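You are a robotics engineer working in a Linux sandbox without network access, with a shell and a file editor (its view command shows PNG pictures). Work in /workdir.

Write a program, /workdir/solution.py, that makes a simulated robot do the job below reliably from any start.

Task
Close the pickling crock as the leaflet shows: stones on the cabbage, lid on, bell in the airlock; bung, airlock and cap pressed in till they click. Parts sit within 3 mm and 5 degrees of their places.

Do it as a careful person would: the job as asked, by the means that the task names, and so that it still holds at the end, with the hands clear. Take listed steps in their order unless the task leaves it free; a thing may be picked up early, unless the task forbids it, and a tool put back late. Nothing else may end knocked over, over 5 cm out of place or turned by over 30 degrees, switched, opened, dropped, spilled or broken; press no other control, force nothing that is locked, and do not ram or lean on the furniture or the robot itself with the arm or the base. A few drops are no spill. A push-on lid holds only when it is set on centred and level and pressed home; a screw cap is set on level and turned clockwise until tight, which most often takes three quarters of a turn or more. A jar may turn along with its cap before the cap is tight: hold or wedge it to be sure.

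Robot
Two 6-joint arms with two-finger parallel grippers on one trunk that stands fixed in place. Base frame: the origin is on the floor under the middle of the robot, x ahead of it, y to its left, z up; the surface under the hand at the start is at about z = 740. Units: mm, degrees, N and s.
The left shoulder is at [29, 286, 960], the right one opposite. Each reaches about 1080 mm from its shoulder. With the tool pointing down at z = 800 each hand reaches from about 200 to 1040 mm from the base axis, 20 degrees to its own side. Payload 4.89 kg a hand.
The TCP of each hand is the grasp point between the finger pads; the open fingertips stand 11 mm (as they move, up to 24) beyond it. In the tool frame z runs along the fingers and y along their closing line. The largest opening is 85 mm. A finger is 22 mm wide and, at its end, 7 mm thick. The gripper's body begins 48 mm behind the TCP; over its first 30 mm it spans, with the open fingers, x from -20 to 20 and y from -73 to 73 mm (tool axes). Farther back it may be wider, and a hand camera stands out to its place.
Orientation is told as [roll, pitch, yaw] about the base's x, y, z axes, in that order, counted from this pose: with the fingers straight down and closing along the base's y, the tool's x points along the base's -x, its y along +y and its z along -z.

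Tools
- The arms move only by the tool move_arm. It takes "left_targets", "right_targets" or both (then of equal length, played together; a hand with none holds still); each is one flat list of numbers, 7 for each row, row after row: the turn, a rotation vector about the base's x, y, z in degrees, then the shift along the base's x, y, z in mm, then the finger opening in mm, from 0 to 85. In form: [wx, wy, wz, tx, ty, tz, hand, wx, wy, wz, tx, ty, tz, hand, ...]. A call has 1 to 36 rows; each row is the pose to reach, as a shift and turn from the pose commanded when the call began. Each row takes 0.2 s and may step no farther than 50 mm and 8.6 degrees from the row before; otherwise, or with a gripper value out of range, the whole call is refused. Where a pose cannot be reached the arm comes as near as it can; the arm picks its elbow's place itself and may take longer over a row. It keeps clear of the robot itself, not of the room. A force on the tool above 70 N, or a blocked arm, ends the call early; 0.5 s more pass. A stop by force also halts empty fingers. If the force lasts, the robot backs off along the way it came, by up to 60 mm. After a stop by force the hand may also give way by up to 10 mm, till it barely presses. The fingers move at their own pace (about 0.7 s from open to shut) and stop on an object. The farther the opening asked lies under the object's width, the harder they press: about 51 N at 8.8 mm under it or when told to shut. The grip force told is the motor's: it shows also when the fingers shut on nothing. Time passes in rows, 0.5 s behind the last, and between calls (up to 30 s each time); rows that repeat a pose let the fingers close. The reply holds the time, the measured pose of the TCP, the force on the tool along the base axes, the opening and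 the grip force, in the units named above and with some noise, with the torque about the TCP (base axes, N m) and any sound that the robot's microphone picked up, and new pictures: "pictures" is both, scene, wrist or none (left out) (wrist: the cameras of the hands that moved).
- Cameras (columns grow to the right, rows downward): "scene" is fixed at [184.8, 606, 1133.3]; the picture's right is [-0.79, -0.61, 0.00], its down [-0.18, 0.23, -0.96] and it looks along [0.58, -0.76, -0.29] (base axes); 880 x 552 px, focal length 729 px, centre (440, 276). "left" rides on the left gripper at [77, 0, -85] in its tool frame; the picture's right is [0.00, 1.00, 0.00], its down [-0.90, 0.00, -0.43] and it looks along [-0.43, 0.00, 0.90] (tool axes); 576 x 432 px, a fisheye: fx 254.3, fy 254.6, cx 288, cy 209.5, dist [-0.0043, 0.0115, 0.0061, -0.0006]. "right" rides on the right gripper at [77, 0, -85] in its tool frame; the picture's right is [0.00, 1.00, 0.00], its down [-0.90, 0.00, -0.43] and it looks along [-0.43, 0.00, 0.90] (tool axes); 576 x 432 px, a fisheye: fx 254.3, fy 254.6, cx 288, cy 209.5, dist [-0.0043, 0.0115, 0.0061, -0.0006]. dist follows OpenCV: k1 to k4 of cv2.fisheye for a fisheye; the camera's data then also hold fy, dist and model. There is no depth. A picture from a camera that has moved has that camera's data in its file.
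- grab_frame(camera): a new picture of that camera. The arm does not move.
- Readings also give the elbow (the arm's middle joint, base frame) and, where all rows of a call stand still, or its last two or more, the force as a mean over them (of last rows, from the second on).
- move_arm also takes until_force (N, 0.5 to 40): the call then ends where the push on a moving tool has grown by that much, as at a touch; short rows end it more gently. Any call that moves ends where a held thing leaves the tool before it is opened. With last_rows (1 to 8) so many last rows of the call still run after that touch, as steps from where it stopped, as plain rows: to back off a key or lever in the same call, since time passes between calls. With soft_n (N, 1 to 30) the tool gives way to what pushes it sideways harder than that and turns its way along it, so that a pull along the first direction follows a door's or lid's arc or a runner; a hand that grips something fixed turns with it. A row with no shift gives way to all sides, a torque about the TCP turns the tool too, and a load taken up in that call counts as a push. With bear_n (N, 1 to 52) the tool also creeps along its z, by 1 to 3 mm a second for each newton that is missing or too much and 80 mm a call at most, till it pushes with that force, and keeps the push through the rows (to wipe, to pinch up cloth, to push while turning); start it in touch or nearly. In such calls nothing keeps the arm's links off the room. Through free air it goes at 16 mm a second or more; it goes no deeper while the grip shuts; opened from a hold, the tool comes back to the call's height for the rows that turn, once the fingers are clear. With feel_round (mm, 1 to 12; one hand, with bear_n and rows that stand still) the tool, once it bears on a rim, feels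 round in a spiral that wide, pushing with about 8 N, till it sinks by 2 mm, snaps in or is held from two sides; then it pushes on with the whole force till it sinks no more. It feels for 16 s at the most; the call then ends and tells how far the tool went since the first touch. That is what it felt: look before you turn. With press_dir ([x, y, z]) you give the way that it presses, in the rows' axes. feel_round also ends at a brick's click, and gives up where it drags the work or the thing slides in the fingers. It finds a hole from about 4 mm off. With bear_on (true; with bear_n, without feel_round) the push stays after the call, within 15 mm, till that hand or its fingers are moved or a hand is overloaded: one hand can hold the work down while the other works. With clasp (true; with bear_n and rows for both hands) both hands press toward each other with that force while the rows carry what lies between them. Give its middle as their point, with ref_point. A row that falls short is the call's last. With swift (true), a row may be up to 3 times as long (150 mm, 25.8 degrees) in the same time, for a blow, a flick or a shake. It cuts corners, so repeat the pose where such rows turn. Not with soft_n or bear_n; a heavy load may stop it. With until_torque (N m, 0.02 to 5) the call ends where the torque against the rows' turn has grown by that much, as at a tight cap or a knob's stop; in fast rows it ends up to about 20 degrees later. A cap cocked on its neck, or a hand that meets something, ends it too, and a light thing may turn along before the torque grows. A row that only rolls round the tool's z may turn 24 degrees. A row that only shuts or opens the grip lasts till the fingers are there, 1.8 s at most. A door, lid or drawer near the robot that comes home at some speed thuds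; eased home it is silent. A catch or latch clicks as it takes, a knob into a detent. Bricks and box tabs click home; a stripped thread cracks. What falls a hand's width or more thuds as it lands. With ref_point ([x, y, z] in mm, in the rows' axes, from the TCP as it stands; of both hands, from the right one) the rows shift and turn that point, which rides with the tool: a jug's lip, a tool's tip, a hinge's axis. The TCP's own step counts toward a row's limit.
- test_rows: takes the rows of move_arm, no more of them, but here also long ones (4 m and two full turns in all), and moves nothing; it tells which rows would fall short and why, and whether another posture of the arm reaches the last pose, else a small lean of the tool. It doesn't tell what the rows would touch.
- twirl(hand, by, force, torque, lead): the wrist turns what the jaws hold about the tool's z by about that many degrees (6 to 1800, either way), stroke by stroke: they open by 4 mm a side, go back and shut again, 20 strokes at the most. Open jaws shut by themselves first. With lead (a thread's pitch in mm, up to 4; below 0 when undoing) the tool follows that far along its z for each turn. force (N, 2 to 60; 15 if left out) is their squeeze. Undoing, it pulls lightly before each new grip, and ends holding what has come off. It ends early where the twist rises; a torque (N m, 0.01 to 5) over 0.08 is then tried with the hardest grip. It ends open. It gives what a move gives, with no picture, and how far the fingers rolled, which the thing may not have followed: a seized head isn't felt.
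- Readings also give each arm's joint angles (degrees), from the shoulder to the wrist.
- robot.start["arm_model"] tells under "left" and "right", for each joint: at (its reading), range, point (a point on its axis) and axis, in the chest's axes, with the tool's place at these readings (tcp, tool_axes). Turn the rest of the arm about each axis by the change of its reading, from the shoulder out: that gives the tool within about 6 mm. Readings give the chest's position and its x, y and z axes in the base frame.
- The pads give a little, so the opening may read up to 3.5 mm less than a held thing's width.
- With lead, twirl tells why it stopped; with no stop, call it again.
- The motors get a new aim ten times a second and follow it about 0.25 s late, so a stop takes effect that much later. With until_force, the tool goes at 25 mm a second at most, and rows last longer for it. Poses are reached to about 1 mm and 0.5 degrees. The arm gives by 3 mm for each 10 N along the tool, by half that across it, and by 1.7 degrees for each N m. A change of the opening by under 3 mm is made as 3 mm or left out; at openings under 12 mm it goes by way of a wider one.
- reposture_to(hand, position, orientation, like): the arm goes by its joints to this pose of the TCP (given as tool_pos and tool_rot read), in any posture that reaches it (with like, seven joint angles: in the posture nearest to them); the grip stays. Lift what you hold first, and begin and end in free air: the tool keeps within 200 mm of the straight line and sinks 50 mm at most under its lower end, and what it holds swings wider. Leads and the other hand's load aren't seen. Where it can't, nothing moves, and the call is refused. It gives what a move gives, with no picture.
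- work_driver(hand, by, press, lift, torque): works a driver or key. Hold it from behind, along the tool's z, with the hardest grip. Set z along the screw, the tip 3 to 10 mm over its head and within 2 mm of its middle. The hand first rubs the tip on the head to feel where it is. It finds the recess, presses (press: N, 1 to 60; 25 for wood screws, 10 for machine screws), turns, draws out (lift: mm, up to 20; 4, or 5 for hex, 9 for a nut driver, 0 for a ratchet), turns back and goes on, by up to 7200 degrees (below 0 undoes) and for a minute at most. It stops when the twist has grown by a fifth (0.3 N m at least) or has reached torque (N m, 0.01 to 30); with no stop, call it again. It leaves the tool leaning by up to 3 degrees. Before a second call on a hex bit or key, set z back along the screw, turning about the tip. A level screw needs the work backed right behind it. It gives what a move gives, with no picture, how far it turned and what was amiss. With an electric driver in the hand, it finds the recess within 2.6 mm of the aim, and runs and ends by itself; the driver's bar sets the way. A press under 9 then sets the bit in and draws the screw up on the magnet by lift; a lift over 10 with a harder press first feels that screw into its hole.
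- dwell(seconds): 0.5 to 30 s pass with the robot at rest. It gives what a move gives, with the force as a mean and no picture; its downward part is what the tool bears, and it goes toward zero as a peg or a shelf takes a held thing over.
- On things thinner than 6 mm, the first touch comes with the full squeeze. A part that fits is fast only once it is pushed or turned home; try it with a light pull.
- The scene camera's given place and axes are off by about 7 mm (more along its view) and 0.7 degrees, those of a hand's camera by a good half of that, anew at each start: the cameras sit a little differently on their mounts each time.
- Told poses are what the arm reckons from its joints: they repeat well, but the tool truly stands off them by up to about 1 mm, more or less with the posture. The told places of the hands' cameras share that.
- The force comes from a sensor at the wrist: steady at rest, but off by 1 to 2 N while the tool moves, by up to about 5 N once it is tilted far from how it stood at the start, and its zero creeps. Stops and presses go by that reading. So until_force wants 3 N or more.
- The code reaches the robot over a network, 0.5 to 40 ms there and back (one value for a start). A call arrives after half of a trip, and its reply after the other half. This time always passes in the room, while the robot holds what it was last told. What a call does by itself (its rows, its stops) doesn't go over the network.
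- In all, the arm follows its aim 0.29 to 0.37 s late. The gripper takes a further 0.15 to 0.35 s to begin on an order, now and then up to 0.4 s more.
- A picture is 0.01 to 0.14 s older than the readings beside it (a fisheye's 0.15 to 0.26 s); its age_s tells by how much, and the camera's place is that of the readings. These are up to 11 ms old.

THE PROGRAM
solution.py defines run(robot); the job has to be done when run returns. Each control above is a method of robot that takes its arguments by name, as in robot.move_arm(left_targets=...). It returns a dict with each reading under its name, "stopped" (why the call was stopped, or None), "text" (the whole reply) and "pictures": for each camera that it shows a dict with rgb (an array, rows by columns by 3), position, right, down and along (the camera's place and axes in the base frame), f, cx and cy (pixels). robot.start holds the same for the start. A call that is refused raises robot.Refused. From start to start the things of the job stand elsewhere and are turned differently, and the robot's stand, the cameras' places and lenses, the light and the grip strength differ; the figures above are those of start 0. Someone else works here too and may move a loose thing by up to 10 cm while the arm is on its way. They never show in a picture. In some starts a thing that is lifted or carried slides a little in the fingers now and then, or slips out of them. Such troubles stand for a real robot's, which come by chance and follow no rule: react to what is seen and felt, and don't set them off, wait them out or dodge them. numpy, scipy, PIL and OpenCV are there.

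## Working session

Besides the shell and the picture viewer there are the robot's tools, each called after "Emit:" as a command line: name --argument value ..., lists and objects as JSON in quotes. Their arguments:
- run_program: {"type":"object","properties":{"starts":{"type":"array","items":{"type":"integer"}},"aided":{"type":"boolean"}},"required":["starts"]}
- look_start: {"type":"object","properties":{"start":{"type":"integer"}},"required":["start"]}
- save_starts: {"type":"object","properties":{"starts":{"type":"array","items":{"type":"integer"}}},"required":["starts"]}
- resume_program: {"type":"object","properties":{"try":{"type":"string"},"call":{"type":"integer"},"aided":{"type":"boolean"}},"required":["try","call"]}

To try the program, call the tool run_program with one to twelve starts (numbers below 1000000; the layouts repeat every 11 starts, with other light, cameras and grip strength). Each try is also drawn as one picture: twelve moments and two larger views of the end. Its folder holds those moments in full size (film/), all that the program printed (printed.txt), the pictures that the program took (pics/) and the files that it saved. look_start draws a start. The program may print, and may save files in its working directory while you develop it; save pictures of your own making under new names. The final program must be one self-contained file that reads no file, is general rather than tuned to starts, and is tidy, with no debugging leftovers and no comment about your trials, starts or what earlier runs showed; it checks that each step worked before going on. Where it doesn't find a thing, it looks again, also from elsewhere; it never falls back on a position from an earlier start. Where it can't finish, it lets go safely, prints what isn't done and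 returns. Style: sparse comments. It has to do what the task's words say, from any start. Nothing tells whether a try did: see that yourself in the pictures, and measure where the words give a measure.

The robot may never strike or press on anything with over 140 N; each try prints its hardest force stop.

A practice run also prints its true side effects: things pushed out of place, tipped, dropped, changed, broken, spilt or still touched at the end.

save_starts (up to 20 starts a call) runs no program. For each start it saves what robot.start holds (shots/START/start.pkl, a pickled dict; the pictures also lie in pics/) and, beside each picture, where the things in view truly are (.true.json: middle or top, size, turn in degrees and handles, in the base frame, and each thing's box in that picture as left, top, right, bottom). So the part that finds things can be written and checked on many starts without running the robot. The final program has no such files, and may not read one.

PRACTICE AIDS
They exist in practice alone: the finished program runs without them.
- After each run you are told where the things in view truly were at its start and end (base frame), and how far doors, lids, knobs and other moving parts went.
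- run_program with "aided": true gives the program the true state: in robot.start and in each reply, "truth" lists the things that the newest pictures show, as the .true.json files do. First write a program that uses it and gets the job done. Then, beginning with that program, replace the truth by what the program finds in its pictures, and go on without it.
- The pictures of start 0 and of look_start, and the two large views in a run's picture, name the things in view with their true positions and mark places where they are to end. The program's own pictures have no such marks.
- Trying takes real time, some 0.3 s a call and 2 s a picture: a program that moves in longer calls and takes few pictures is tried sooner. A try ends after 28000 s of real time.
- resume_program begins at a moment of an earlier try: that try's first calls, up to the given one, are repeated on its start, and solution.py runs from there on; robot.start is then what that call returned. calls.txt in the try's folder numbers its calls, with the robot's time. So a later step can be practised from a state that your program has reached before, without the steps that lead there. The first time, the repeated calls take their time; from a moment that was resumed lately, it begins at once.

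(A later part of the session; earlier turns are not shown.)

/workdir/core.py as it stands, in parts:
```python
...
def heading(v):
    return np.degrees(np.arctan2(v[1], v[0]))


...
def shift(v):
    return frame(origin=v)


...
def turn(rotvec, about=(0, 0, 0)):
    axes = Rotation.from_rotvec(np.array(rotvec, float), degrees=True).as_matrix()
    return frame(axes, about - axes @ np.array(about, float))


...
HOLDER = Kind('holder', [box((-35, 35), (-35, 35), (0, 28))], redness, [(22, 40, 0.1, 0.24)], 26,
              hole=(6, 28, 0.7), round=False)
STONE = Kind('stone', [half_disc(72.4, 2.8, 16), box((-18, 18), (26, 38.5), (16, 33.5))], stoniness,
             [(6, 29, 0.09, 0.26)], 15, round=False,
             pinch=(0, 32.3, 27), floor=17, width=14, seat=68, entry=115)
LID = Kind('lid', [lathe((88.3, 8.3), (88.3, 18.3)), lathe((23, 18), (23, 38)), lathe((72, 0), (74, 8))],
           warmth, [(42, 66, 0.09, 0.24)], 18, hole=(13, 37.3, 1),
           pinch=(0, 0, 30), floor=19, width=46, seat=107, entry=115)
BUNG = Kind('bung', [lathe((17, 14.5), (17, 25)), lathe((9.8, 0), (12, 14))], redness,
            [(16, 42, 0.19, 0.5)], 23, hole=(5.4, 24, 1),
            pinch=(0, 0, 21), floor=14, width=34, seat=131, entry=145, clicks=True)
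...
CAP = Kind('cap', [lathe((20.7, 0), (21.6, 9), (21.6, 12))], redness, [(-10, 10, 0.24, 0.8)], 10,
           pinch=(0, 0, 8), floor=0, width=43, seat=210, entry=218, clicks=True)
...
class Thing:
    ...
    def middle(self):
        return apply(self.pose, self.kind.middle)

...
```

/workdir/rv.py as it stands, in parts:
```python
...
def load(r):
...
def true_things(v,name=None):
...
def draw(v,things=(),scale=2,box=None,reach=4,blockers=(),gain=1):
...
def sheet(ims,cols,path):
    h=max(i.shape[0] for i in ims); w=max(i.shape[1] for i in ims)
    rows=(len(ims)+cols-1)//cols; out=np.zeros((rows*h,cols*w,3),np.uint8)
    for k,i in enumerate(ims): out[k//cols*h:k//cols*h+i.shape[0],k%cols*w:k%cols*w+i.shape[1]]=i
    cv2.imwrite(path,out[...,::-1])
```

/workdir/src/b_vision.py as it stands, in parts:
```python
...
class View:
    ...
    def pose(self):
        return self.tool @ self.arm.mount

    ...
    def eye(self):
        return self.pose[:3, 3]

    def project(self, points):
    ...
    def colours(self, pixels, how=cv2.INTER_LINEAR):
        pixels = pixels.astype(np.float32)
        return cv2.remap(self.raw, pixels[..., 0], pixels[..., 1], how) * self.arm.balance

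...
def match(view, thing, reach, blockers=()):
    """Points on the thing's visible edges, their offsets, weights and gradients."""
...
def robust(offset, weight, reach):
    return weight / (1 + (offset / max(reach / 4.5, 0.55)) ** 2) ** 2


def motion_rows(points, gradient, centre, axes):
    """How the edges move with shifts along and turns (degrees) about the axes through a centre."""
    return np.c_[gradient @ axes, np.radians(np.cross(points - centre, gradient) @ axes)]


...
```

```bash
cd /workdir; cat runs/012_start1/log.txt | cut -c1-220
```

```text
 14  18.8 identify True crock [539.3, -85.8, 797.0] t0.0 err [-5.7, -2.8, -0.0] T0 q0.45 
 14  18.8 identify True lid [796.5, -289.2, 759.0] t0.0 err [-7.5, -4.2, -0.0] T0 q0.48 
 14  18.8 identify True stone [862.8, -26.1, 756.7] t0.0 err [-0.2, -0.1, -0.3] T0 dyaw -1.0 q0.59 
 14  18.8 identify True stone [649.8, 189.2, 756.7] t0.0 err [0.8, 0.2, -0.3] T0 dyaw 0.3 q0.89 
 14  18.8 identify True holder [792.6, 299.6, 754.0] t0.0 q0.87 
 22  35.1 calibrate right [-2.9  2.2 -4. ] [-0.06 -0.5  -0.21] 
 31  51.8 calibrate left [ 2.1 -0.5 -2.9] [-0.18  0.05 -0.33] 
 31  51.8 identify True crock [544.7, -82.4, 797.0] t0.0 err [-0.3, 0.6, 0.0] T0 q0.88 
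 31  51.8 identify True lid [804.6, -283.9, 759.0] t0.0 err [0.6, 1.1, -0.0] T0 q0.90 
 31  51.8 identify True stone [862.5, -26.1, 756.8] t0.0 err [-0.5, -0.1, -0.2] T0 dyaw -0.3 q0.93 
 31  51.8 identify True stone [648.2, 189.5, 756.7] t0.0 err [-0.8, 0.5, -0.3] T0 dyaw 0.4 q0.87 
 31  51.8 identify True holder [789.6, 300.0, 754.0] t0.0 err [-0.4, 0.0, 0.0] T0 q0.99 
 31  51.8 identify True bung [666.9, -319.5, 752.5] t0.0 err [-0.1, 0.5, 0.5] T0 q0.90 
 31  51.8 identify True airlock [879.8, 315.4, 758.1] t90.0 err [1.8, 0.4, 0.1] T90 q0.67 
 31  51.8 identify True bell [891.8, -117.1, 766.0] t0.0 err [-0.2, 0.9, 0.0] T0 q1.00 
 31  51.8 identify True cap [953.0, -448.5, 746.0] t0.0 err [1.0, 0.5, -0.0] T0 q0.96 
 31  51.8 plan stone pick [-0.0, -8.0, -13.0] right final cost 0.3 open 36 place [552.0, -114.0, 853.0] [0.0, -8.0, 15.0] 
 34  64.7 refresh True stone [863.1, -24.8, 756.8] t0.0 err [0.1, 1.2, -0.2] T0 dyaw 0.4 q[0.83] 
 36  67.0 refresh True stone [862.6, -24.9, 756.8] t0.0 err [-0.4, 1.1, -0.2] T0 dyaw -0.1 q[0.96] 
 37  68.9 pick w13.9 f46 F[-0.1 -0.7  0. ] 
 38  70.8    !! stopped in row 6 (right hand): the held thing left the tool; the commanded pose is now the measured one []
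Trying again: the way was cut short: stopped in row 6 (right hand): the held thing left the tool; the commanded pose is now the measured one.
 41  74.9 refresh True crock [544.8, -82.3, 797.0] t0.0 err [-0.2, 0.7, 0.0] T0 q[0.98] 
 41  74.9 seen_in_seat False stone [768.0, -53.5, 814.0] t0.2 err [-57.0, -17.5, 57.0] T0 dyaw 5.7 q[0.0] 
 45  80.7 identify True stone [826.3, -35.6, 756.7] t0.0 err [1.3, 0.4, -0.3] T0 dyaw 0.6 q0.83 (1.5s)
 45  80.7 plan stone pick [-0.0, 0.0, -9.0] right final cost 0.1 open 36 place [553.0, -113.0, 851.0] [0.0, -0.0, 15.0] 
 47  85.9 refresh True stone [825.7, -35.2, 756.7] t0.0 err [0.7, 0.8, -0.3] T0 dyaw 1.1 q[0.89] 
 49  88.2 refresh True stone [826.1, -35.4, 756.7] t0.0 err [1.1, 0.6, -0.3] T0 dyaw 0.7 q[0.86] 
 50  90.1 pick w13.9 f46 F[-0.1 -0.3  1. ] 
 52  93.6 check_hold stone [553.4, -118.2, 879.2] t0.5 err [-0.6, 0.8, -0.8] T1 dyaw 0.7 q[1.0, 1.0] w13.9 
 52  93.6 refresh True crock [543.9, -81.9, 797.0] t0.0 err [-1.1, 1.1, 0.0] T0 q[0.86] 
 53  99.0 lower True F[ 0.3  0.1 -2.5] foot-seat -0.2 
 57 103.9 refresh True crock [544.6, -81.8, 797.0] t0.0 err [-0.4, 1.2, 0.0] T0 q[0.8] 
 57 103.9 seen_in_seat True stone [553.6, -117.5, 824.7] t0.0 err [-0.4, 1.5, -0.3] T0 dyaw 0.7 q[0.82] 
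 57 103.9 inspect True off [-0.4  0.6 -0. ] 
 57 103.9 plan stone pick [0.0, -0.0, 100.0] right final cost 0.5 open 36 place [536.0, -51.0, 851.0] [-0.0, 0.0, 15.0] 
 59 107.9 refresh True stone [648.9, 191.0, 756.7] t0.0 err [-0.1, 2.0, -0.3] T0 dyaw -0.5 q[0.94] 
 61 110.2 refresh True stone [648.9, 190.8, 756.7] t0.0 err [-0.1, 1.8, -0.3] T0 dyaw -0.6 q[0.95] 
 62 112.1 pick w13.9 f46 F[-1.1 -1.5  1.3] 
 64 116.2 check_hold stone [534.5, -45.2, 878.0] t0.4 err [-0.5, 0.8, -1.0] T0 dyaw 0.4 q[0.98, 0.98] w13.9 
 64 116.2 refresh True crock [544.5, -81.5, 797.0] t0.0 err [-0.5, 1.5, 0.0] T0 q[0.93] 
 65 121.5 lower True F[-0.1 -0.2 -2.1] foot-seat 0.2 
 69 126.5 refresh True crock [544.4, -81.9, 797.0] t0.0 err [-0.6, 1.1, 0.0] T0 q[0.82] 
 69 126.5 seen_in_seat True stone [535.0, -45.4, 824.7] t0.0 err [-1.0, 0.6, -0.3] T0 dyaw 0.4 q[0.89] 
 69 126.5 inspect True off [ 0.1  0.1 -0. ] 
 69 126.5 plan lid pick [-0.0, 0.0, -5.0] right final cost 0.0 open 68 place [544.0, -82.0, 890.0] [0.0, -0.0, 25.0] 
 71 128.2 refresh True crock [544.8, -82.2, 797.0] t0.0 err [-0.2, 0.8, 0.0] T0 q[0.98] 
 71 128.2 plan lid pick [-0.0, 0.0, -5.0] right final cost 0.0 open 68 place [545.0, -82.0, 890.0] [0.0, -0.0, 25.0] 
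 73 131.2 refresh True lid [804.5, -283.6, 759.0] t0.0 err [0.5, 1.4, 0.0] T0 q[1.0] 
 75 133.4 refresh True lid [804.7, -283.7, 759.0] t0.0 err [0.7, 1.3, 0.0] T0 q[1.0] 
 76 135.3 pick w43.7 f45 F[-1.   0.4  0.3] 
 78 138.1 check_hold lid [625.5, -253.2, 895.9] t0.4 err [0.5, 0.8, -0.1] T0 q[0.89, 0.91] w43.7 
 78 138.1 refresh True crock [543.6, -78.7, 797.0] t0.0 err [-1.4, 4.3, 0.0] T0 q[0.84] 
 80 140.7 check_hold lid [544.2, -78.1, 881.5] t0.3 err [0.2, 0.9, 0.5] T0 q[0.99, 0.99] w43.7 
 81 143.1 lower True F[ 0.7 -0.9 -2. ] foot-seat 3.3 
 85 147.3 seen_in_seat True lid [544.0, -81.0, 866.0] t0.0 err [-0.0, 1.0, -0.0] T0 q[0.99] 
 85 147.3 inspect False off [ 0.4 -2.2 -0. ] 
Trying again: the lid is not in its place.
 87 148.6 refresh False crock [543.6, -78.7, 797.0] t0.0 err [-1.4, 4.3, 0.0] T0 q[0.19] 
133 210.4 refresh False crock [543.6, -78.7, 797.0] t0.0 err [-1.4, 4.3, 0.0] T0 q[0.16] 
179 272.6 refresh False crock [543.6, -78.7, 797.0] t0.0 err [-1.4, 4.3, 0.0] T0 q[0.16] 
Stopped: the crock was not found.
Not done: lid, bung, airlock, bell, cap.
```

```bash
cd /workdir; for s in 2 7; do grep -n -A22 "plan lid" runs/012_start$s/log.txt | cut -c1-200 | head -26; echo; done; tail -32 runs/012_start3/log.txt | cut -c1-200
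```

```text
37: 55 100.7 plan lid pick [0.0, 0.0, -14.0] right final cost 0.0 open 68 place [817.0, -132.0, 890.0] [-0.0, -0.0, 16.0] 
38- 58 108.7 refresh True crock [817.9, -131.9, 797.0] t0.0 err [-0.1, -0.9, 0.0] T0 q[0.89] 
39: 58 108.7 plan lid pick [0.0, 0.0, -14.0] right final cost 0.0 open 68 place [818.0, -132.0, 890.0] [-0.0, -0.0, 16.0] 
40- 60 111.5 refresh True lid [767.1, -402.0, 759.0] t0.0 err [0.1, -0.0, 0.0] T0 q[1.0] 
41- 62 113.6 refresh True lid [766.8, -402.2, 759.0] t0.0 err [-0.2, -0.2, 0.0] T0 q[0.96] 
42- 63 115.5 pick w43.5 f53 F[0.3 0.2 0.5] 
43- 65 118.0 check_hold lid [872.2, -313.9, 896.3] t0.3 err [-0.8, 0.1, 0.3] T0 q[0.92, 0.93] w43.5 
44- 65 118.0 refresh True crock [817.0, -127.5, 797.0] t0.0 err [-1.0, 3.5, 0.0] T0 q[0.83] 
45- 67 120.5 check_hold lid [817.2, -127.7, 881.0] t0.3 err [-0.8, 0.3, 0.0] T0 q[0.96, 0.97] w43.5 
46- 68 122.9 lower True F[-0.1 -0.6 -1.9] foot-seat 3.3 
47- 72 127.1 seen_in_seat True lid [816.9, -129.9, 866.0] t0.0 err [-0.1, 0.1, 0.0] T0 q[0.98] 
48- 72 127.1 inspect False off [-0.1 -2.4  0. ] 
49-Trying again: the lid is not in its place.
50- 74 128.4 refresh False crock [817.0, -127.5, 797.0] t0.0 err [-1.0, 3.5, 0.0] T0 q[0.18] 
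51-120 189.2 refresh False crock [817.0, -127.5, 797.0] t0.0 err [-1.0, 3.5, 0.0] T0 q[0.18] 
52-166 250.5 refresh False crock [817.0, -127.5, 797.0] t0.0 err [-1.0, 3.5, 0.0] T0 q[0.18] 
53-Stopped: the crock was not found.
54-Not done: lid, bung, airlock, bell, cap.

46: 74 137.2 plan lid pick [-0.0, 0.0, -6.0] right final cost 0.0 open 68 place [839.0, -96.0, 890.0] [0.0, -0.0, 9.0] 
47- 76 138.7 refresh True crock [838.8, -96.3, 797.0] t0.0 err [-1.2, 0.7, 0.0] T0 q[0.8] 
48: 76 138.7 plan lid pick [-0.0, 0.0, -6.0] right final cost 0.0 open 68 place [839.0, -96.0, 890.0] [0.0, -0.0, 9.0] 
49- 78 141.3 refresh True lid [836.6, -296.8, 759.0] t0.0 err [-0.4, 0.2, 0.0] T0 q[0.99] 
50- 80 143.6 refresh True lid [836.4, -296.6, 759.0] t0.0 err [-0.6, 0.4, 0.0] T0 q[0.96] 
51- 81 146.1 pick w45.6 f47 F[ 0.1 -0.8  0.5] 
52- 83 148.6 check_hold lid [869.1, -283.7, 896.0] t0.2 err [0.1, 0.3, -0.0] T0 q[0.9, 0.92] w45.6 
53- 83 148.6 refresh True crock [839.0, -92.9, 797.0] t0.0 err [-1.0, 4.1, 0.0] T0 q[0.83] 
54- 85 151.2 check_hold lid [839.2, -92.6, 880.9] t0.4 err [-0.8, 0.4, -0.1] T0 q[0.94, 0.92] w45.6 
55- 86 153.7 lower True F[ 0.3 -1.  -2.4] foot-seat 2.9 
56- 90 157.8 seen_in_seat True lid [839.5, -95.2, 866.0] t0.0 err [0.5, -0.2, 0.0] T0 q[0.95] 
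57- 90 157.8 inspect False off [ 0.4 -2.3  0. ] 
58-Trying again: the lid is not in its place.
59- 92 159.1 refresh False crock [839.0, -92.9, 797.0] t0.0 err [-1.0, 4.1, 0.0] T0 q[0.15] 
60-138 220.3 refresh False crock [839.0, -92.9, 797.0] t0.0 err [-1.0, 4.1, 0.0] T0 q[0.14] 
61-184 281.4 refresh False crock [839.0, -92.9, 797.0] t0.0 err [-1.0, 4.1, 0.0] T0 q[0.15] 
62-Stopped: the crock was not found.
63-Not done: lid, bung, airlock, bell, cap.

133 217.3 refresh True airlock [514.7, 106.3, 758.2] t90.1 err [0.7, 0.3, 0.2] T90 q[1.0] 
134 219.6 pick w35.2 f57 F[-0.4  2.   2. ] 
136 224.3 check_hold airlock [879.1, -138.8, 945.6] t0.2 err [0.1, -0.8, 0.6] T0 q[0.91, 0.95] w35.2 
136 224.3 refresh True lid [878.8, -138.9, 866.0] t0.0 err [-0.2, -0.9, 0.0] T0 q[0.69] 
137 226.0 lower True F[ 0.6 -0.7 -1.1] foot-seat 18.5 
139 227.3 check_hold airlock [878.9, -138.5, 944.9] t0.1 err [-0.1, -0.5, 0.9] T0 q[0.93, 0.87] w35.2 
139 227.3 refresh True lid [878.9, -138.3, 866.0] t0.0 err [-0.1, -0.3, 0.0] T0 q[0.71] 
140 229.1 lower True F[ 0.5 -0.8 -1.2] foot-seat 18.8 
142 230.3 check_hold airlock [879.6, -139.1, 945.6] t0.1 err [-0.4, -0.1, 0.6] T0 q[0.93, 0.89] w35.2 
142 230.3 refresh True lid [879.4, -139.2, 866.0] t0.0 err [0.4, -0.2, 0.0] T0 q[0.72] 
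143 234.0 lower True F[ 0.6 -0.9  0.9] foot-seat 2.1 
149 241.7    !!  ['heard: snap']
151 244.2 press True F[-0.3 -0.2  2.5] z931.6 
155 248.8 refresh True lid [879.2, -138.8, 866.0] t0.0 err [0.2, -0.8, 0.0] T0 q[0.63] 
155 248.8 seen_in_seat True airlock [879.6, -138.8, 915.9] t0.0 err [0.6, -0.8, -0.1] T0 q[0.85] 
155 248.8 inspect True off [ 0.4  0.  -0. ] 
155 248.8 plan bell pick [0.0, -16.0, 1.0] right final cost 0.6 open 46 place [877.0, -140.0, 985.0] [-0.0, -16.0, 16.0] 
158 256.5 refresh True bell [689.9, -234.6, 766.0] t0.0 err [0.9, -0.6, 0.0] T0 q[1.0] 
160 258.6 refresh True bell [689.9, -234.5, 766.0] t0.0 err [0.9, -0.5, 0.0] T0 q[0.95] 
161 260.5 pick w23.7 f58 F[0.2 0.5 1. ] 
163 264.0 check_hold bell [878.6, -138.4, 991.0] t0.2 err [0.6, -0.4, 0.0] T0 q[0.66, 0.68] w23.7 
163 264.0 refresh True lid [878.6, -139.1, 866.0] t0.0 err [-0.4, -1.1, 0.0] T0 q[0.66] 
164 268.1 lower False F[0.8 0.5 1.3] foot-seat 19.8 
168 272.8 refresh True lid [878.9, -138.7, 866.0] t0.0 err [-0.1, -0.7, 0.0] T0 q[0.75] 
168 272.8 seen_in_seat False bell [878.8, -139.2, 945.8] t0.2 err [-1.2, 0.8, 19.8] T0 q[0.5] 
168 272.8 inspect False off [-0.  -0.6 19.8] 
Trying again: the bell is not in its place.
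170 274.3 refresh True lid [878.8, -138.9, 866.0] t0.0 err [-0.2, -0.9, 0.0] T0 q[0.82] 
170 274.3 seen_in_seat False bell [878.8, -139.2, 945.8] t0.2 err [-1.2, 0.8, 19.8] T0 q[0.55] 
174 279.4 identify True bell [1043.2, -276.7, 752.2] t90.0 err [163.2, -136.7, -173.8] T0 q0.53 (1.9s)
Stopped: no way to take the bell as it lies.
Not done: bell, cap.
```

```bash
cd /workdir; for s in 5 9; do echo == $s; tail -n +17 runs/012_start$s/log.txt | cut -c1-150 | sed 's/refresh True/r/; s/check_hold/ch/' | grep -v "r stone\|r crock.*q\[0.[89]" | awk '{$1=$1};1' | sed -E 's/\[[0-9.]+, -?[0-9.]+, ([0-9.]+)\] t/z\1 t/' ; done
```

```text
== 5
31 53.1 plan stone pick [0.0, -0.0, 96.0] right final cost 0.5 open 36 place [786.0, -139.0, 851.0] [-0.0, 0.0, 15.0]
37 70.6 pick w14.1 f65 F[-0.6 -0.3 1.1]
39 74.7 ch stone z874.7 t0.8 err [-0.2, 0.7, -0.3] T0 dyaw -0.1 q[0.68, 0.98] w14.1
40 79.9 lower True F[ 0.4 -0.1 -1.8] foot-seat -0.3
44 85.1 seen_in_seat True stone z824.7 t0.0 err [-0.4, 0.7, -0.3] T0 dyaw -0.7 q[0.98]
44 85.1 inspect True off [ 0.2 -0.2 -0. ]
44 85.1 plan stone pick [-0.0, 0.0, -55.0] right final cost 3.0 open 36 place [802.0, -203.0, 851.0] [0.0, -0.0, 14.0]
49 93.0 pick w14.1 f65 F[-1.2 -0.8 0.1]
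51 96.9 ch stone z879.0 t0.1 err [-0.5, 0.8, -0.0] T0 dyaw 0.2 q[0.96, 0.91] w14.1
52 102.2 lower True F[-0.2 0. -1.8] foot-seat 0.0
56 107.4 seen_in_seat True stone z824.7 t0.0 err [-1.7, 1.7, -0.3] T0 dyaw 0.0 q[0.96]
56 107.4 inspect True off [-0.8 0.6 -0. ]
56 107.4 plan lid pick [0.0, 0.0, -14.0] right final cost 0.0 open 68 place [794.0, -171.0, 890.0] [-0.0, -0.0, 16.0]
58 108.9 r crock z797.0 t0.0 err [-0.6, 0.4, 0.0] T0 q[0.68]
58 108.9 plan lid pick [0.0, 0.0, -14.0] right final cost 0.0 open 68 place [793.0, -172.0, 890.0] [-0.0, -0.0, 16.0]
60 111.6 r lid z759.0 t0.0 err [0.4, 1.0, 0.0] T0 q[1.0]
62 113.7 r lid z759.0 t0.0 err [0.0, 1.2, 0.0] T0 q[0.98]
63 115.7 pick w43.5 f64 F[ 0.4 -0.4 1. ]
64 117.5 !! stopped in row 6 (right hand): the held thing left the tool; the commanded pose is now the measured one []
Trying again: the way was cut short: stopped in row 6 (right hand): the held thing left the tool; the commanded pose is now the measured one.
67 121.9 seen_in_seat False lid z875.6 t0.3 err [27.6, 22.7, 116.6] T0 q[0.11]
71 127.6 identify True lid z759.0 t0.0 err [-0.3, 1.6, -0.0] T0 q1.00
71 127.6 plan lid pick [-0.0, 0.0, -13.0] right final cost 0.0 open 68 place [793.0, -171.0, 890.0] [0.0, -0.0, 2.0]
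73 130.4 plan lid pick [-0.0, 0.0, -13.0] right final cost 0.0 open 68 place [794.0, -172.0, 890.0] [0.0, -0.0, 2.0]
75 133.1 r lid z759.0 t0.0 err [-0.0, 1.5, 0.0] T0 q[1.0]
77 135.2 r lid z759.0 t0.0 err [-0.1, 1.8, 0.0] T0 q[0.85]
79 138.3 pick w43.5 f64 F[-0.2 0.1 -0.4]
81 140.6 ch lid z895.7 t0.4 err [-0.2, 1.5, -0.3] T0 q[0.9, 0.92] w43.5
81 140.6 r crock z797.0 t0.0 err [0.1, 3.1, 0.0] T0 q[0.79]
83 143.2 ch lid z881.5 t0.1 err [-1.0, 0.7, -0.5] T0 q[1.0, 1.0] w43.5
84 146.0 lower True F[ 0.3 -0.4 -2.7] foot-seat 1.3
88 150.3 seen_in_seat True lid z866.0 t0.0 err [-0.2, 1.2, 0.0] T0 q[0.97]
88 150.3 inspect True off [ 0.7 -0.9 0. ]
88 150.3 plan bung pick [0.0, 0.0, -24.0] right final cost 0.0 open 56 place [795.0, -170.0, 910.0] [-0.0, -0.0, 6.0]
90 153.8 r bung z752.5 t0.0 err [-0.1, 1.0, 0.5] T0 q[0.97]
92 155.7 r bung z752.5 t0.0 err [0.1, 1.0, 0.5] T0 q[0.91]
93 157.7 pick w21.8 f65 F[-0.5 -0.1 0.9]
95 162.0 ch bung z906.7 t0.7 err [1.5, 1.0, -2.3] T0 q[0.34, 0.34] w30.4
95 162.0 r lid z866.0 t0.0 err [-0.3, 1.4, 0.0] T0 q[1.0]
97 163.3 ch bung z904.4 t0.2 err [1.4, 1.6, -2.6] T1 q[0.89, 0.92] w32.0
97 163.3 r lid z866.0 t0.0 err [-0.5, 1.5, 0.0] T0 q[1.0]
98 165.7 lower True F[ 0.2 -0.1 -0.1] foot-seat 6.0
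100 167.0 ch bung z904.9 t0.1 err [1.9, 1.6, -2.1] T1 q[0.88, 0.9] w32.0
100 167.0 r lid z866.0 t0.0 err [-0.5, 1.2, 0.0] T0 q[1.0]
101 170.4 lower True F[-0.2 0. 1. ] foot-seat 0.4
110 182.1 press False F[2.5 0.6 0.2] z908.7
114 186.4 r lid z866.0 t0.0 err [-0.1, 0.8, 0.0] T0 q[0.79]
114 186.4 seen_in_seat True bung z883.5 t0.0 err [0.1, 1.1, -1.5] T0 q[0.99]
114 186.4 inspect True off [ 0.2 0.3 -0. ]
116 191.1 lower True F[0. 0.5 1.5] foot-seat
124 201.5 !! ['heard: snap']
126 204.1 press True F[0.4 0. 0. ] z920.8
127 205.4 plan airlock pick [0.0, 30.0, 32.0] right final cost 2.6 open 58 place [783.0, -173.0, 927.0] [-0.0, -60.0, 15.0]
129 208.2 refresh False airlock z758.1 t90.0 err [50.4, 59.6, 0.1] T90 q[0.12]
Trying again: the airlock is not where it was.
131 211.0 r lid z866.0 t0.0 err [0.1, 0.6, 0.0] T0 q[0.78]
131 211.0 seen_in_seat False airlock z758.1 t90.0 err [50.4, 59.6, 0.1] T90 q[0.26]
135 216.5 identify True airlock z758.1 t90.0 err [-0.7, 2.0, 0.1] T90 q0.73 (2.2s)
135 216.5 plan airlock pick [0.0, 40.0, 42.0] right final cost 0.9 open 58 place [784.0, -173.0, 928.0] [-0.0, -50.0, 15.0]
137 222.3 r airlock z758.1 t90.0 err [0.6, 1.1, 0.1] T90 q[0.96]
139 225.2 r airlock z758.1 t90.0 err [0.4, 1.1, 0.1] T90 q[0.99]
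140 227.2 pick w34.9 f65 F[ 1.1 0.7 -0.8]
142 231.5 ch airlock z945.0 t0.2 err [0.1, 1.0, -0.0] T0 q[0.91, 0.94] w34.9
142 231.5 r lid z866.0 t0.0 err [-0.2, 0.4, -0.0] T0 q[0.74]
143 235.3 lower True F[1.3 0.8 4.6] foot-seat 1.9
150 244.3 !! ['heard: snap']
151 245.6 press True F[0.4 1.3 6.7] z928.4
155 250.3 r lid z866.0 t0.0 err [-0.3, 0.9, 0.0] T0 q[0.69]
155 250.3 seen_in_seat True airlock z915.9 t0.0 err [-0.2, 0.7, -0.1] T0 q[0.82]
155 250.3 inspect True off [ 0.1 -0.2 -0. ]
155 250.3 plan bell pick [-0.0, 0.0, 12.0] right final cost 0.0 open 46 place [793.0, -170.0, 982.0] [0.0, -0.0, 12.0]
157 253.5 r bell z766.0 t0.0 err [-0.4, 0.6, 0.0] T0 q[1.0]
159 255.7 r bell z766.0 t0.0 err [-0.3, 0.8, -0.0] T0 q[0.99]
160 257.6 pick w23.7 f65 F[0.4 0.2 0.8]
162 260.9 ch bell z990.9 t0.2 err [0.3, 0.6, -0.1] T1 q[0.78, 0.75] w23.7
162 260.9 r lid z866.0 t0.0 err [0.1, 0.1, 0.0] T0 q[0.79]
163 265.1 lower False F[-0.1 0.2 0.3] foot-seat 19.9
167 269.8 r lid z866.0 t0.0 err [-0.4, 0.8, 0.0] T0 q[0.81]
167 269.8 seen_in_seat True bell z926.0 t0.0 err [-1.3, 1.1, -0.0] T0 q[0.7]
167 269.8 inspect True off [ 0.1 -0.7 -0. ]
167 269.8 plan cap pick [0.0, 0.0, -27.0] right final cost 0.0 open 65 place [793.0, -170.0, 974.0] [-0.0, -0.0, 3.0]
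169 273.8 r cap z746.0 t0.0 err [-0.1, 1.3, -0.0] T0 q[0.97]
171 275.7 r cap z746.0 t0.0 err [0.2, 1.3, -0.0] T0 q[0.99]
172 277.8 pick w42.9 f64 F[ 0.2 -0.4 0. ]
174 282.6 ch cap z971.4 t0.3 err [0.0, 1.1, -0.6] T0 q[0.95, 0.96] w42.2
174 282.6 r lid z866.0 t0.0 err [-0.1, 0.6, 0.0] T0 q[0.76]
175 285.5 lower True F[-0.1 0.2 1.5] foot-seat 0.7
181 293.3 !! ['heard: snap']
182 294.6 press True F[ 0.1 -0.1 3.1] z973.1
186 298.9 r lid z866.0 t0.0 err [-1.0, 1.7, 0.0] T0 q[0.79]
186 298.9 seen_in_seat True cap z956.0 t0.0 err [-1.7, 1.7, -0.0] T0 q[1.0]
186 298.9 inspect True off [-0.7 0. -0. ]
The crock is closed.
== 9
52 88.6 identify False none q0.00 (1.7s)
78 123.2 identify True airlock z758.1 t90.0 err [0.8, -0.8, 0.1] T90 q0.70 (2.8s)
78 123.2 plan stone pick [-0.0, 0.0, -17.0] right final cost 0.1 open 36 place [794.0, -266.0, 851.0] [0.0, -0.0, -0.0]
83 132.8 pick w14.0 f48 F[-0.5 -0.1 1. ]
85 136.1 ch stone z878.4 t0.3 err [0.4, 0.3, -0.6] T0 dyaw -0.1 q[0.98, 0.96] w14.0
85 136.1 r crock z797.0 t0.0 err [0.0, 1.3, 0.0] T0 q[0.77]
86 141.5 lower True F[-0.1 -0.1 -1.8] foot-seat 0.0
90 145.8 r crock z797.0 t0.0 err [0.0, 1.5, 0.0] T0 q[0.7]
90 145.8 seen_in_seat True stone z824.8 t0.0 err [0.3, 0.7, -0.2] T0 dyaw -0.2 q[0.99]
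90 145.8 inspect True off [-0.6 0.8 0. ]
90 145.8 plan stone pick [-0.0, -32.0, -59.0] left final cost 3.5 open 36 place [785.0, -201.0, 853.0] [0.0, -32.0, -0.0]
97 158.6 pick w14.0 f48 F[-2.5 0.6 -0.6]
99 162.6 ch stone z878.7 t0.2 err [1.7, 0.8, -0.3] T0 dyaw -0.1 q[0.92, 1.0] w14.0
99 162.6 r crock z797.0 t0.0 err [-0.4, 1.1, 0.0] T0 q[0.54]
100 167.9 lower True F[-1.1 -0.3 -2.5] foot-seat 0.1
104 172.9 r crock z797.0 t0.0 err [0.8, 0.6, 0.0] T0 q[0.55]
104 172.9 seen_in_seat True stone z824.8 t0.0 err [1.7, -0.4, -0.2] T0 dyaw -0.1 q[0.9]
104 172.9 inspect True off [-1.2 -0.6 0. ]
104 172.9 plan lid pick [0.0, -0.0, -16.0] right final cost 0.0 open 68 place [793.0, -234.0, 890.0] [-0.0, 0.0, -1.0]
107 180.9 plan lid pick [0.0, -0.0, -16.0] right final cost 0.0 open 68 place [792.0, -234.0, 890.0] [-0.0, 0.0, -1.0]
109 183.5 r lid z759.0 t0.0 err [0.8, 0.4, 0.0] T0 q[0.87]
111 185.6 r lid z759.0 t0.0 err [0.6, 0.4, 0.0] T0 q[0.76]
112 188.3 pick w44.0 f47 F[-0.1 0.7 0.7]
114 190.8 ch lid z895.6 t0.0 err [0.0, 0.3, -0.4] T0 q[0.76, 0.82] w44.0
116 193.3 ch lid z882.1 t0.2 err [-0.2, 0.6, 1.1] T0 q[0.84, 0.94] w44.0
117 195.7 lower True F[-0.1 -0.2 -1.8] foot-seat 2.6
121 199.9 seen_in_seat True lid z866.0 t0.0 err [-0.1, 0.5, 0.0] T0 q[0.95]
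121 199.9 inspect True off [-0.1 -1.2 0. ]
121 199.9 plan bung pick [-0.0, -8.0, 2.0] right final cost 0.2 open 56 place [792.0, -233.0, 911.0] [0.0, -8.0, 2.0]
123 202.4 r bung z752.5 t0.0 err [0.2, 1.2, 0.5] T0 q[0.99]
125 204.2 r bung z752.5 t0.0 err [0.5, 1.0, 0.5] T0 q[0.98]
126 206.1 pick w23.2 f48 F[0.2 0.2 3. ]
128 209.2 ch bung z903.7 t0.1 err [0.6, 0.3, -0.3] T0 q[0.91, 0.88] w32.8
128 209.2 r lid z866.0 t0.0 err [0.2, 1.0, 0.0] T0 q[0.85]
129 212.8 lower True F[-0.1 0.3 1.8] foot-seat 0.8
134 219.1 !! ['heard: snap']
135 220.3 press True F[-0.1 -0.2 3.1] z911.9
139 224.7 r lid z866.0 t0.0 err [0.8, 0.6, 0.0] T0 q[0.76]
139 224.7 seen_in_seat True bung z883.5 t0.0 err [0.9, 0.8, -0.5] T0 q[0.93]
139 224.7 inspect True off [ 0.1 0.1 -0. ]
139 224.7 plan airlock pick [-0.0, 48.0, 73.0] left final cost 2.2 open 58 place [785.0, -228.0, 930.0] [-0.0, -42.0, -30.0]
142 231.6 refresh False airlock z758.1 t90.0 err [-40.2, -31.8, 0.1] T90 q[0.04]
Trying again: the airlock is not where it was.
145 238.6 r lid z866.0 t0.0 err [1.6, 0.6, 0.0] T0 q[0.8]
145 238.6 seen_in_seat False airlock z758.1 t90.0 err [-40.2, -31.8, 0.1] T90 q[0.32]
150 248.4 identify True airlock z758.1 t90.0 err [-0.5, 0.7, 0.1] T90 q0.85 (2.3s)
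150 248.4 plan airlock pick [0.0, 40.0, 69.0] left final cost 3.6 open 58 place [785.0, -228.0, 928.0] [-0.0, -50.0, -30.0]
152 255.1 r airlock z758.1 t90.0 err [0.3, 1.0, 0.1] T90 q[0.89]
154 258.0 r airlock z758.1 t90.0 err [0.1, 1.3, 0.1] T90 q[0.96]
155 259.9 pick w35.6 f48 F[-0.3 -0.1 -0.7]
157 265.6 ch airlock z945.0 t0.3 err [0.8, 0.5, 1.0] T0 q[0.92, 0.95] w35.6
157 265.6 r lid z866.0 t0.0 err [0.3, 0.3, 0.0] T0 q[0.64]
158 269.1 lower True F[-0.8 -1.2 0.8] foot-seat 2.7
164 276.6 !! ['heard: snap']
166 279.1 press True F[-0.7 -0.7 2.4] z929.8
170 283.7 r lid z866.0 t0.0 err [0.5, -0.2, 0.0] T0 q[0.74]
170 283.7 seen_in_seat True airlock z915.9 t0.0 err [1.8, -0.9, -0.1] T0 q[0.73]
170 283.7 inspect True off [ 1.3 -0.8 0. ]
170 283.7 plan bell pick [-0.0, -0.0, -27.0] right final cost 0.0 open 46 place [792.0, -233.0, 982.0] [0.0, 0.0, 3.0]
173 291.6 r bell z766.0 t0.0 err [1.5, -0.1, 0.0] T0 q[0.96]
175 293.7 r bell z766.0 t0.0 err [1.3, 0.1, 0.0] T0 q[0.74]
176 295.5 pick w24.0 f47 F[0.1 0.2 1.1]
178 300.0 ch bell z990.6 t0.2 err [0.8, 1.4, -0.4] T0 q[0.69, 0.7] w24.0
178 300.0 r lid z866.0 t0.0 err [0.8, 0.4, 0.0] T0 q[0.78]
179 304.1 lower False F[-0.4 0.3 1.6] foot-seat 19.0
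183 308.7 r lid z866.0 t0.0 err [0.5, 0.5, 0.0] T0 q[0.81]
183 308.7 seen_in_seat True bell z926.0 t0.0 err [0.2, 0.3, -0.0] T0 q[0.81]
183 308.7 inspect True off [-0.4 1.8 -0. ]
183 308.7 plan cap pick [-0.0, 0.0, -38.0] right final cost 0.0 open 65 place [793.0, -233.0, 974.0] [0.0, -0.0, 7.0]
185 312.8 r cap z746.0 t0.0 err [0.9, 0.5, 0.0] T0 q[0.95]
187 314.6 r cap z746.0 t0.0 err [0.6, 0.5, 0.0] T0 q[0.93]
188 316.5 pick w42.8 f48 F[-1. 0.4 4.1]
190 321.6 ch cap z970.1 t0.2 err [0.1, 0.9, 0.1] T0 q[0.98, 0.98] w42.8
190 321.6 r lid z866.0 t0.0 err [1.0, 0.5, 0.0] T0 q[0.76]
191 324.6 lower True F[-0.3 -0.2 1.7] foot-seat 1.3
195 329.6 !! ['heard: snap']
196 330.9 press True F[-0.2 -0.2 3.3] z974.8
200 335.0 r lid z866.0 t0.0 err [0.7, 0.4, 0.0] T0 q[0.82]
200 335.0 seen_in_seat True cap z956.0 t0.0 err [-0.1, 0.5, 0.0] T0 q[1.0]
200 335.0 inspect True off [-0.9 0.1 0. ]
The crock is closed.
```

```bash
cd /workdir; cat > v1.py <<'EOF'
from rv import *
ims=[]
for s,n in ((1,78),(2,65),(7,83),(9,99)):
    V,log,st=load('runs/012_start%d'%s); v=V[n]
    T=true_things(v,'crock'); bl=[t for t in true_things(v) if t.middle[2]>860]
    ims.append(draw(v,T,2,(0,0,576,432),4,bl))
sheet([cv2.resize(i,None,fx=0.8,fy=0.8,interpolation=cv2.INTER_AREA) for i in ims],2,'v/a.png')
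EOF
python3 v1.py
```

```text
(no output)
```

View /workdir/v/a.png

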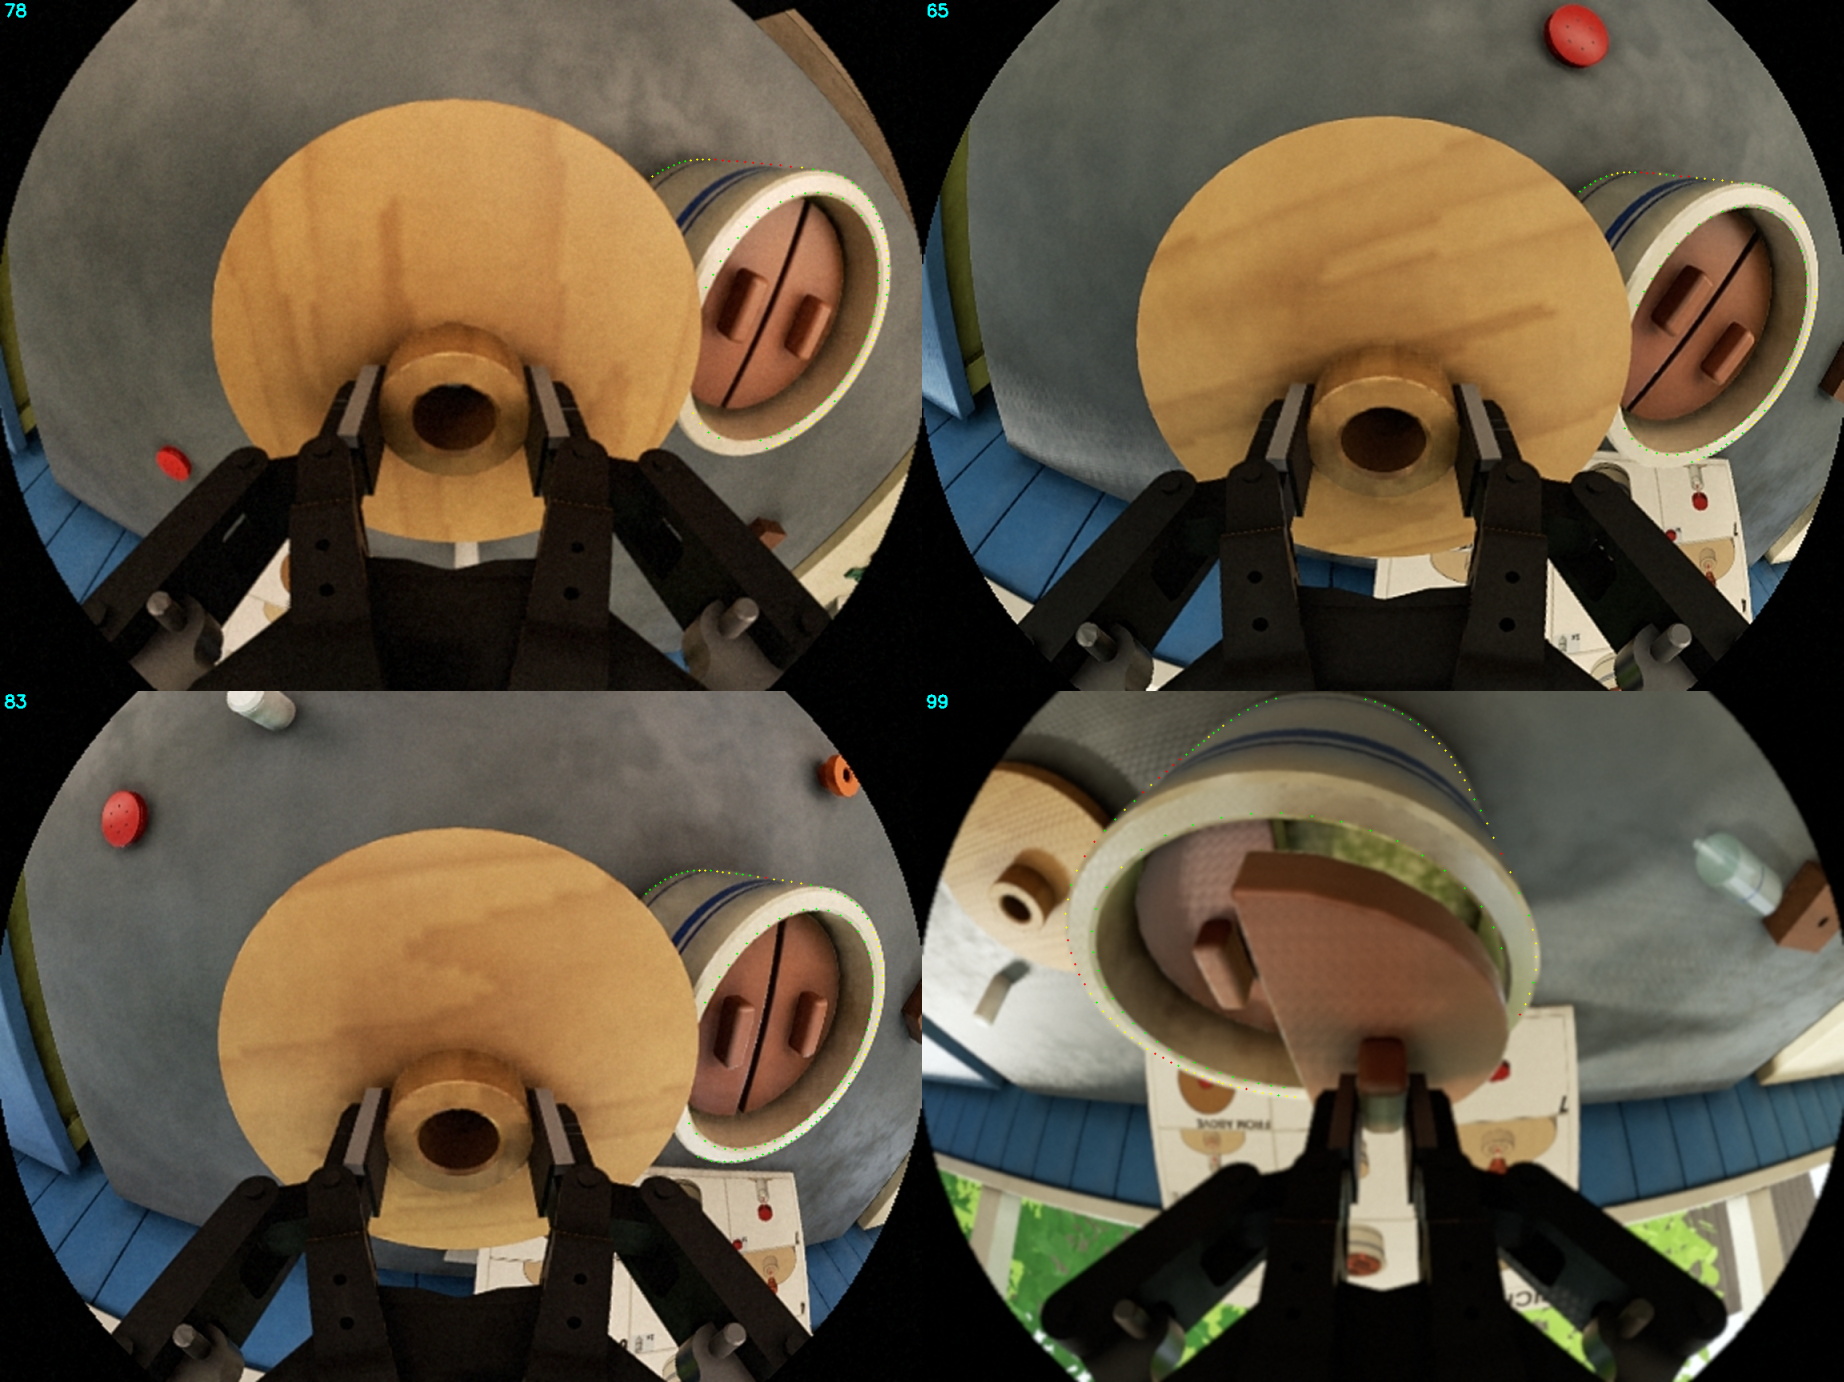

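```bash
cd /workdir; cat > t_lens.py <<'EOF'
from rv import *
def lens(d,name,free):
    V,log,st=load(d); vs=[v for v in V.values() if v.arm.name==name and v.opening>80]
    arm=vs[0].arm; m0=arm.mount.copy()
    base=[(v.focal.copy(),v.centre.copy(),np.array(v.dist,float)) for v in vs]
    def setp(p):
        arm.mount=m0@shift(p[:3])@turn(p[3:6])
        for v,(f,c,k) in zip(vs,base): v.focal=f*(1+p[6]/100); v.centre=c+p[7:9]; v.dist=k+[p[9]/100,0,0,0]
    p=np.zeros(10); prior=np.array([5,5,5,.7,.7,.7]+free)+1e-4
    data=[(v,[t for t in true_things(v) if t.kind in (LID,STONE,HOLDER,CAP,BUNG) and t.middle[2]<770]) for v in vs]
    for it in range(4):
        setp(p); A=np.diag(1/prior**2); b=-p/prior**2; R=[]
        for v,T in data:
            for t in T:
                pts,off,w,g=match(v,t,3)
                if len(pts)<15 or (w*(abs(off)<1.5)).mean()<0.6: continue
                px=v.project(pts)
                sl=np.stack([v.project(pts+0.1*a)-px for a in np.eye(3)],-1)/0.1
                n=np.einsum('nji,nj->ni',np.linalg.pinv(sl),g)
                J=[]
                for k in range(10):
                    q=p.copy(); q[k]+=0.01; setp(q); J.append(((v.project(pts)-px)*n).sum(1)/0.01)
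                setp(p); J=np.array(J).T; W=robust(off,w,3)
                A+=J.T*W@J; b+=J.T*W@off; R.append(np.c_[off,W])
        p+=np.linalg.solve(A,b); R=np.vstack(R)
    print(d,name,len(vs),'rms %.3f'%np.sqrt((R[:,0]**2*R[:,1]).sum()/R[:,1].sum()),'W %.0f'%R[:,1].sum(),p.round(2))
for s in (1,2,7,9,5):
    for free in ([0,0,0,0],[3,0,0,0],[3,3,3,3]): lens('runs/012_start%d'%s,'right',free)
EOF
time python3 t_lens.py
```

```text
runs/012_start1 right 50 rms 0.280 W 5555 [-0.5  -0.26  0.07 -0.01 -0.03  0.1  -0.   -0.   -0.   -0.  ]
runs/012_start1 right 50 rms 0.279 W 5567 [-0.54 -0.28  0.65 -0.02 -0.03  0.1  -0.12 -0.   -0.    0.  ]
runs/012_start1 right 50 rms 0.279 W 5577 [-0.66 -0.25  0.73 -0.01 -0.13  0.09 -0.16 -0.49  0.02  0.04]
runs/012_start2 right 45 rms 0.295 W 3814 [ 0.59  0.1   0.06 -0.04 -0.12  0.01  0.    0.   -0.   -0.  ]
runs/012_start2 right 45 rms 0.293 W 3831 [ 0.34  0.29 -0.64 -0.01 -0.08  0.02  0.19  0.   -0.   -0.  ]
runs/012_start2 right 45 rms 0.290 W 3870 [ 0.43  0.27 -1.25 -0.05  0.1   0.05  0.5   0.85  0.18 -0.27]
runs/012_start7 right 47 rms 0.265 W 5072 [ 0.32  0.01  0.23 -0.09 -0.09 -0.02 -0.   -0.   -0.   -0.  ]
runs/012_start7 right 47 rms 0.265 W 5061 [ 0.35 -0.02  0.38 -0.09 -0.09 -0.02 -0.03 -0.   -0.   -0.  ]
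runs/012_start7 right 47 rms 0.264 W 5073 [ 0.27 -0.12  0.46 -0.04 -0.18 -0.04 -0.04 -0.43 -0.26 -0.  ]
runs/012_start9 right 23 rms 0.299 W 4106 [-0.34 -0.12  0.34  0.11  0.01 -0.02 -0.   -0.   -0.    0.  ]
runs/012_start9 right 23 rms 0.298 W 4113 [-0.37 -0.15  0.86  0.11  0.01 -0.02 -0.1  -0.   -0.    0.  ]
runs/012_start9 right 23 rms 0.295 W 4172 [-0.69 -0.16  1.41  0.17 -0.31 -0.04 -0.32 -1.59 -0.25  0.18]
runs/012_start5 right 22 rms 0.281 W 3058 [-0.1   0.25  0.38  0.04 -0.12 -0.03  0.   -0.   -0.    0.  ]
runs/012_start5 right 22 rms 0.281 W 3070 [-0.02  0.18 -0.57  0.03 -0.13 -0.03  0.2  -0.   -0.   -0.  ]
runs/012_start5 right 22 rms 0.278 W 3089 [-0.13 -0.01 -0.77  0.13 -0.21 -0.03  0.32 -0.42 -0.54 -0.09]
real	0m30.922s
user	0m30.020s
sys	0m1.331s
```

```bash
cd /workdir; cat > tv.py <<'EOF'
"""views with mounts refined against the truth"""
from rv import *
import os
def refined(d):
    V,log,st=load(d)
    f=d+'/mounts.pkl'
    arms={v.arm.name:v.arm for v in V.values()}
    if os.path.exists(f):
        for n,m in pickle.load(open(f,'rb')).items(): arms[n].mount=m
        return V
    for name,arm in arms.items():
        vs=[v for v in V.values() if v.arm is arm and v.opening>80]
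        data=[(v,[t for t in true_things(v) if t.kind in (LID,STONE,HOLDER,CAP,BUNG) and t.middle[2]<770]) for v in vs]
        for it in range(3):
            A=np.diag(1/np.array([2,2,2,.3,.3,.3])**2); b=np.zeros(6)
            for v,T in data:
                for t in T:
                    pts,off,w,g=match(v,t,3)
                    if len(pts)<15 or (w*(abs(off)<1.5)).mean()<0.6: continue
                    J=-motion_rows(pts,g,v.eye,v.pose[:3,:3]); W=robust(off,w,3); A+=J.T*W@J; b+=J.T*W@off
            p=np.linalg.solve(A,b); arm.mount=arm.mount@shift(p[:3])@turn(p[3:])
    pickle.dump({n:a.mount for n,a in arms.items()},open(f,'wb'))
    return V
EOF
cat > v2.py <<'EOF'
from tv import *
# rim unwrapped on the plane z=855 : radial strips
ims=[]
for s,n in ((1,78),(1,71),(1,52),(2,65),(7,83),(7,76)):
    V=refined('runs/012_start%d'%s); v=V[n]
    c=true_things(v,'crock')[0]; a=np.radians(np.arange(0,360,0.25)); r=np.arange(66,98,0.25)
    P=np.dstack([c.middle[0]+r[:,None]*np.cos(a),c.middle[1]+r[:,None]*np.sin(a),np.full((len(r),len(a)),855.)])
    im=np.clip(v.colours(v.project(P),cv2.INTER_CUBIC),0,255).astype(np.uint8).copy()
    for rr in (76,88): im[int((rr-66)*4),::6]=(0,255,255)
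    e=v.eye-c.middle; cv2.putText(im,'%d/%d az %.0f d %.0f h %.0f'%(s,n,heading(e)%360,norm(e[:2]),v.eye[2]-855),(5,15),0,0.5,(255,0,255),1)
    im[:,int(heading(e)%360*4)]=(255,0,255)
    ims.append(im)
sheet(ims,1,'v/a.png')
EOF
python3 v2.py
```

```text
(no output)
```

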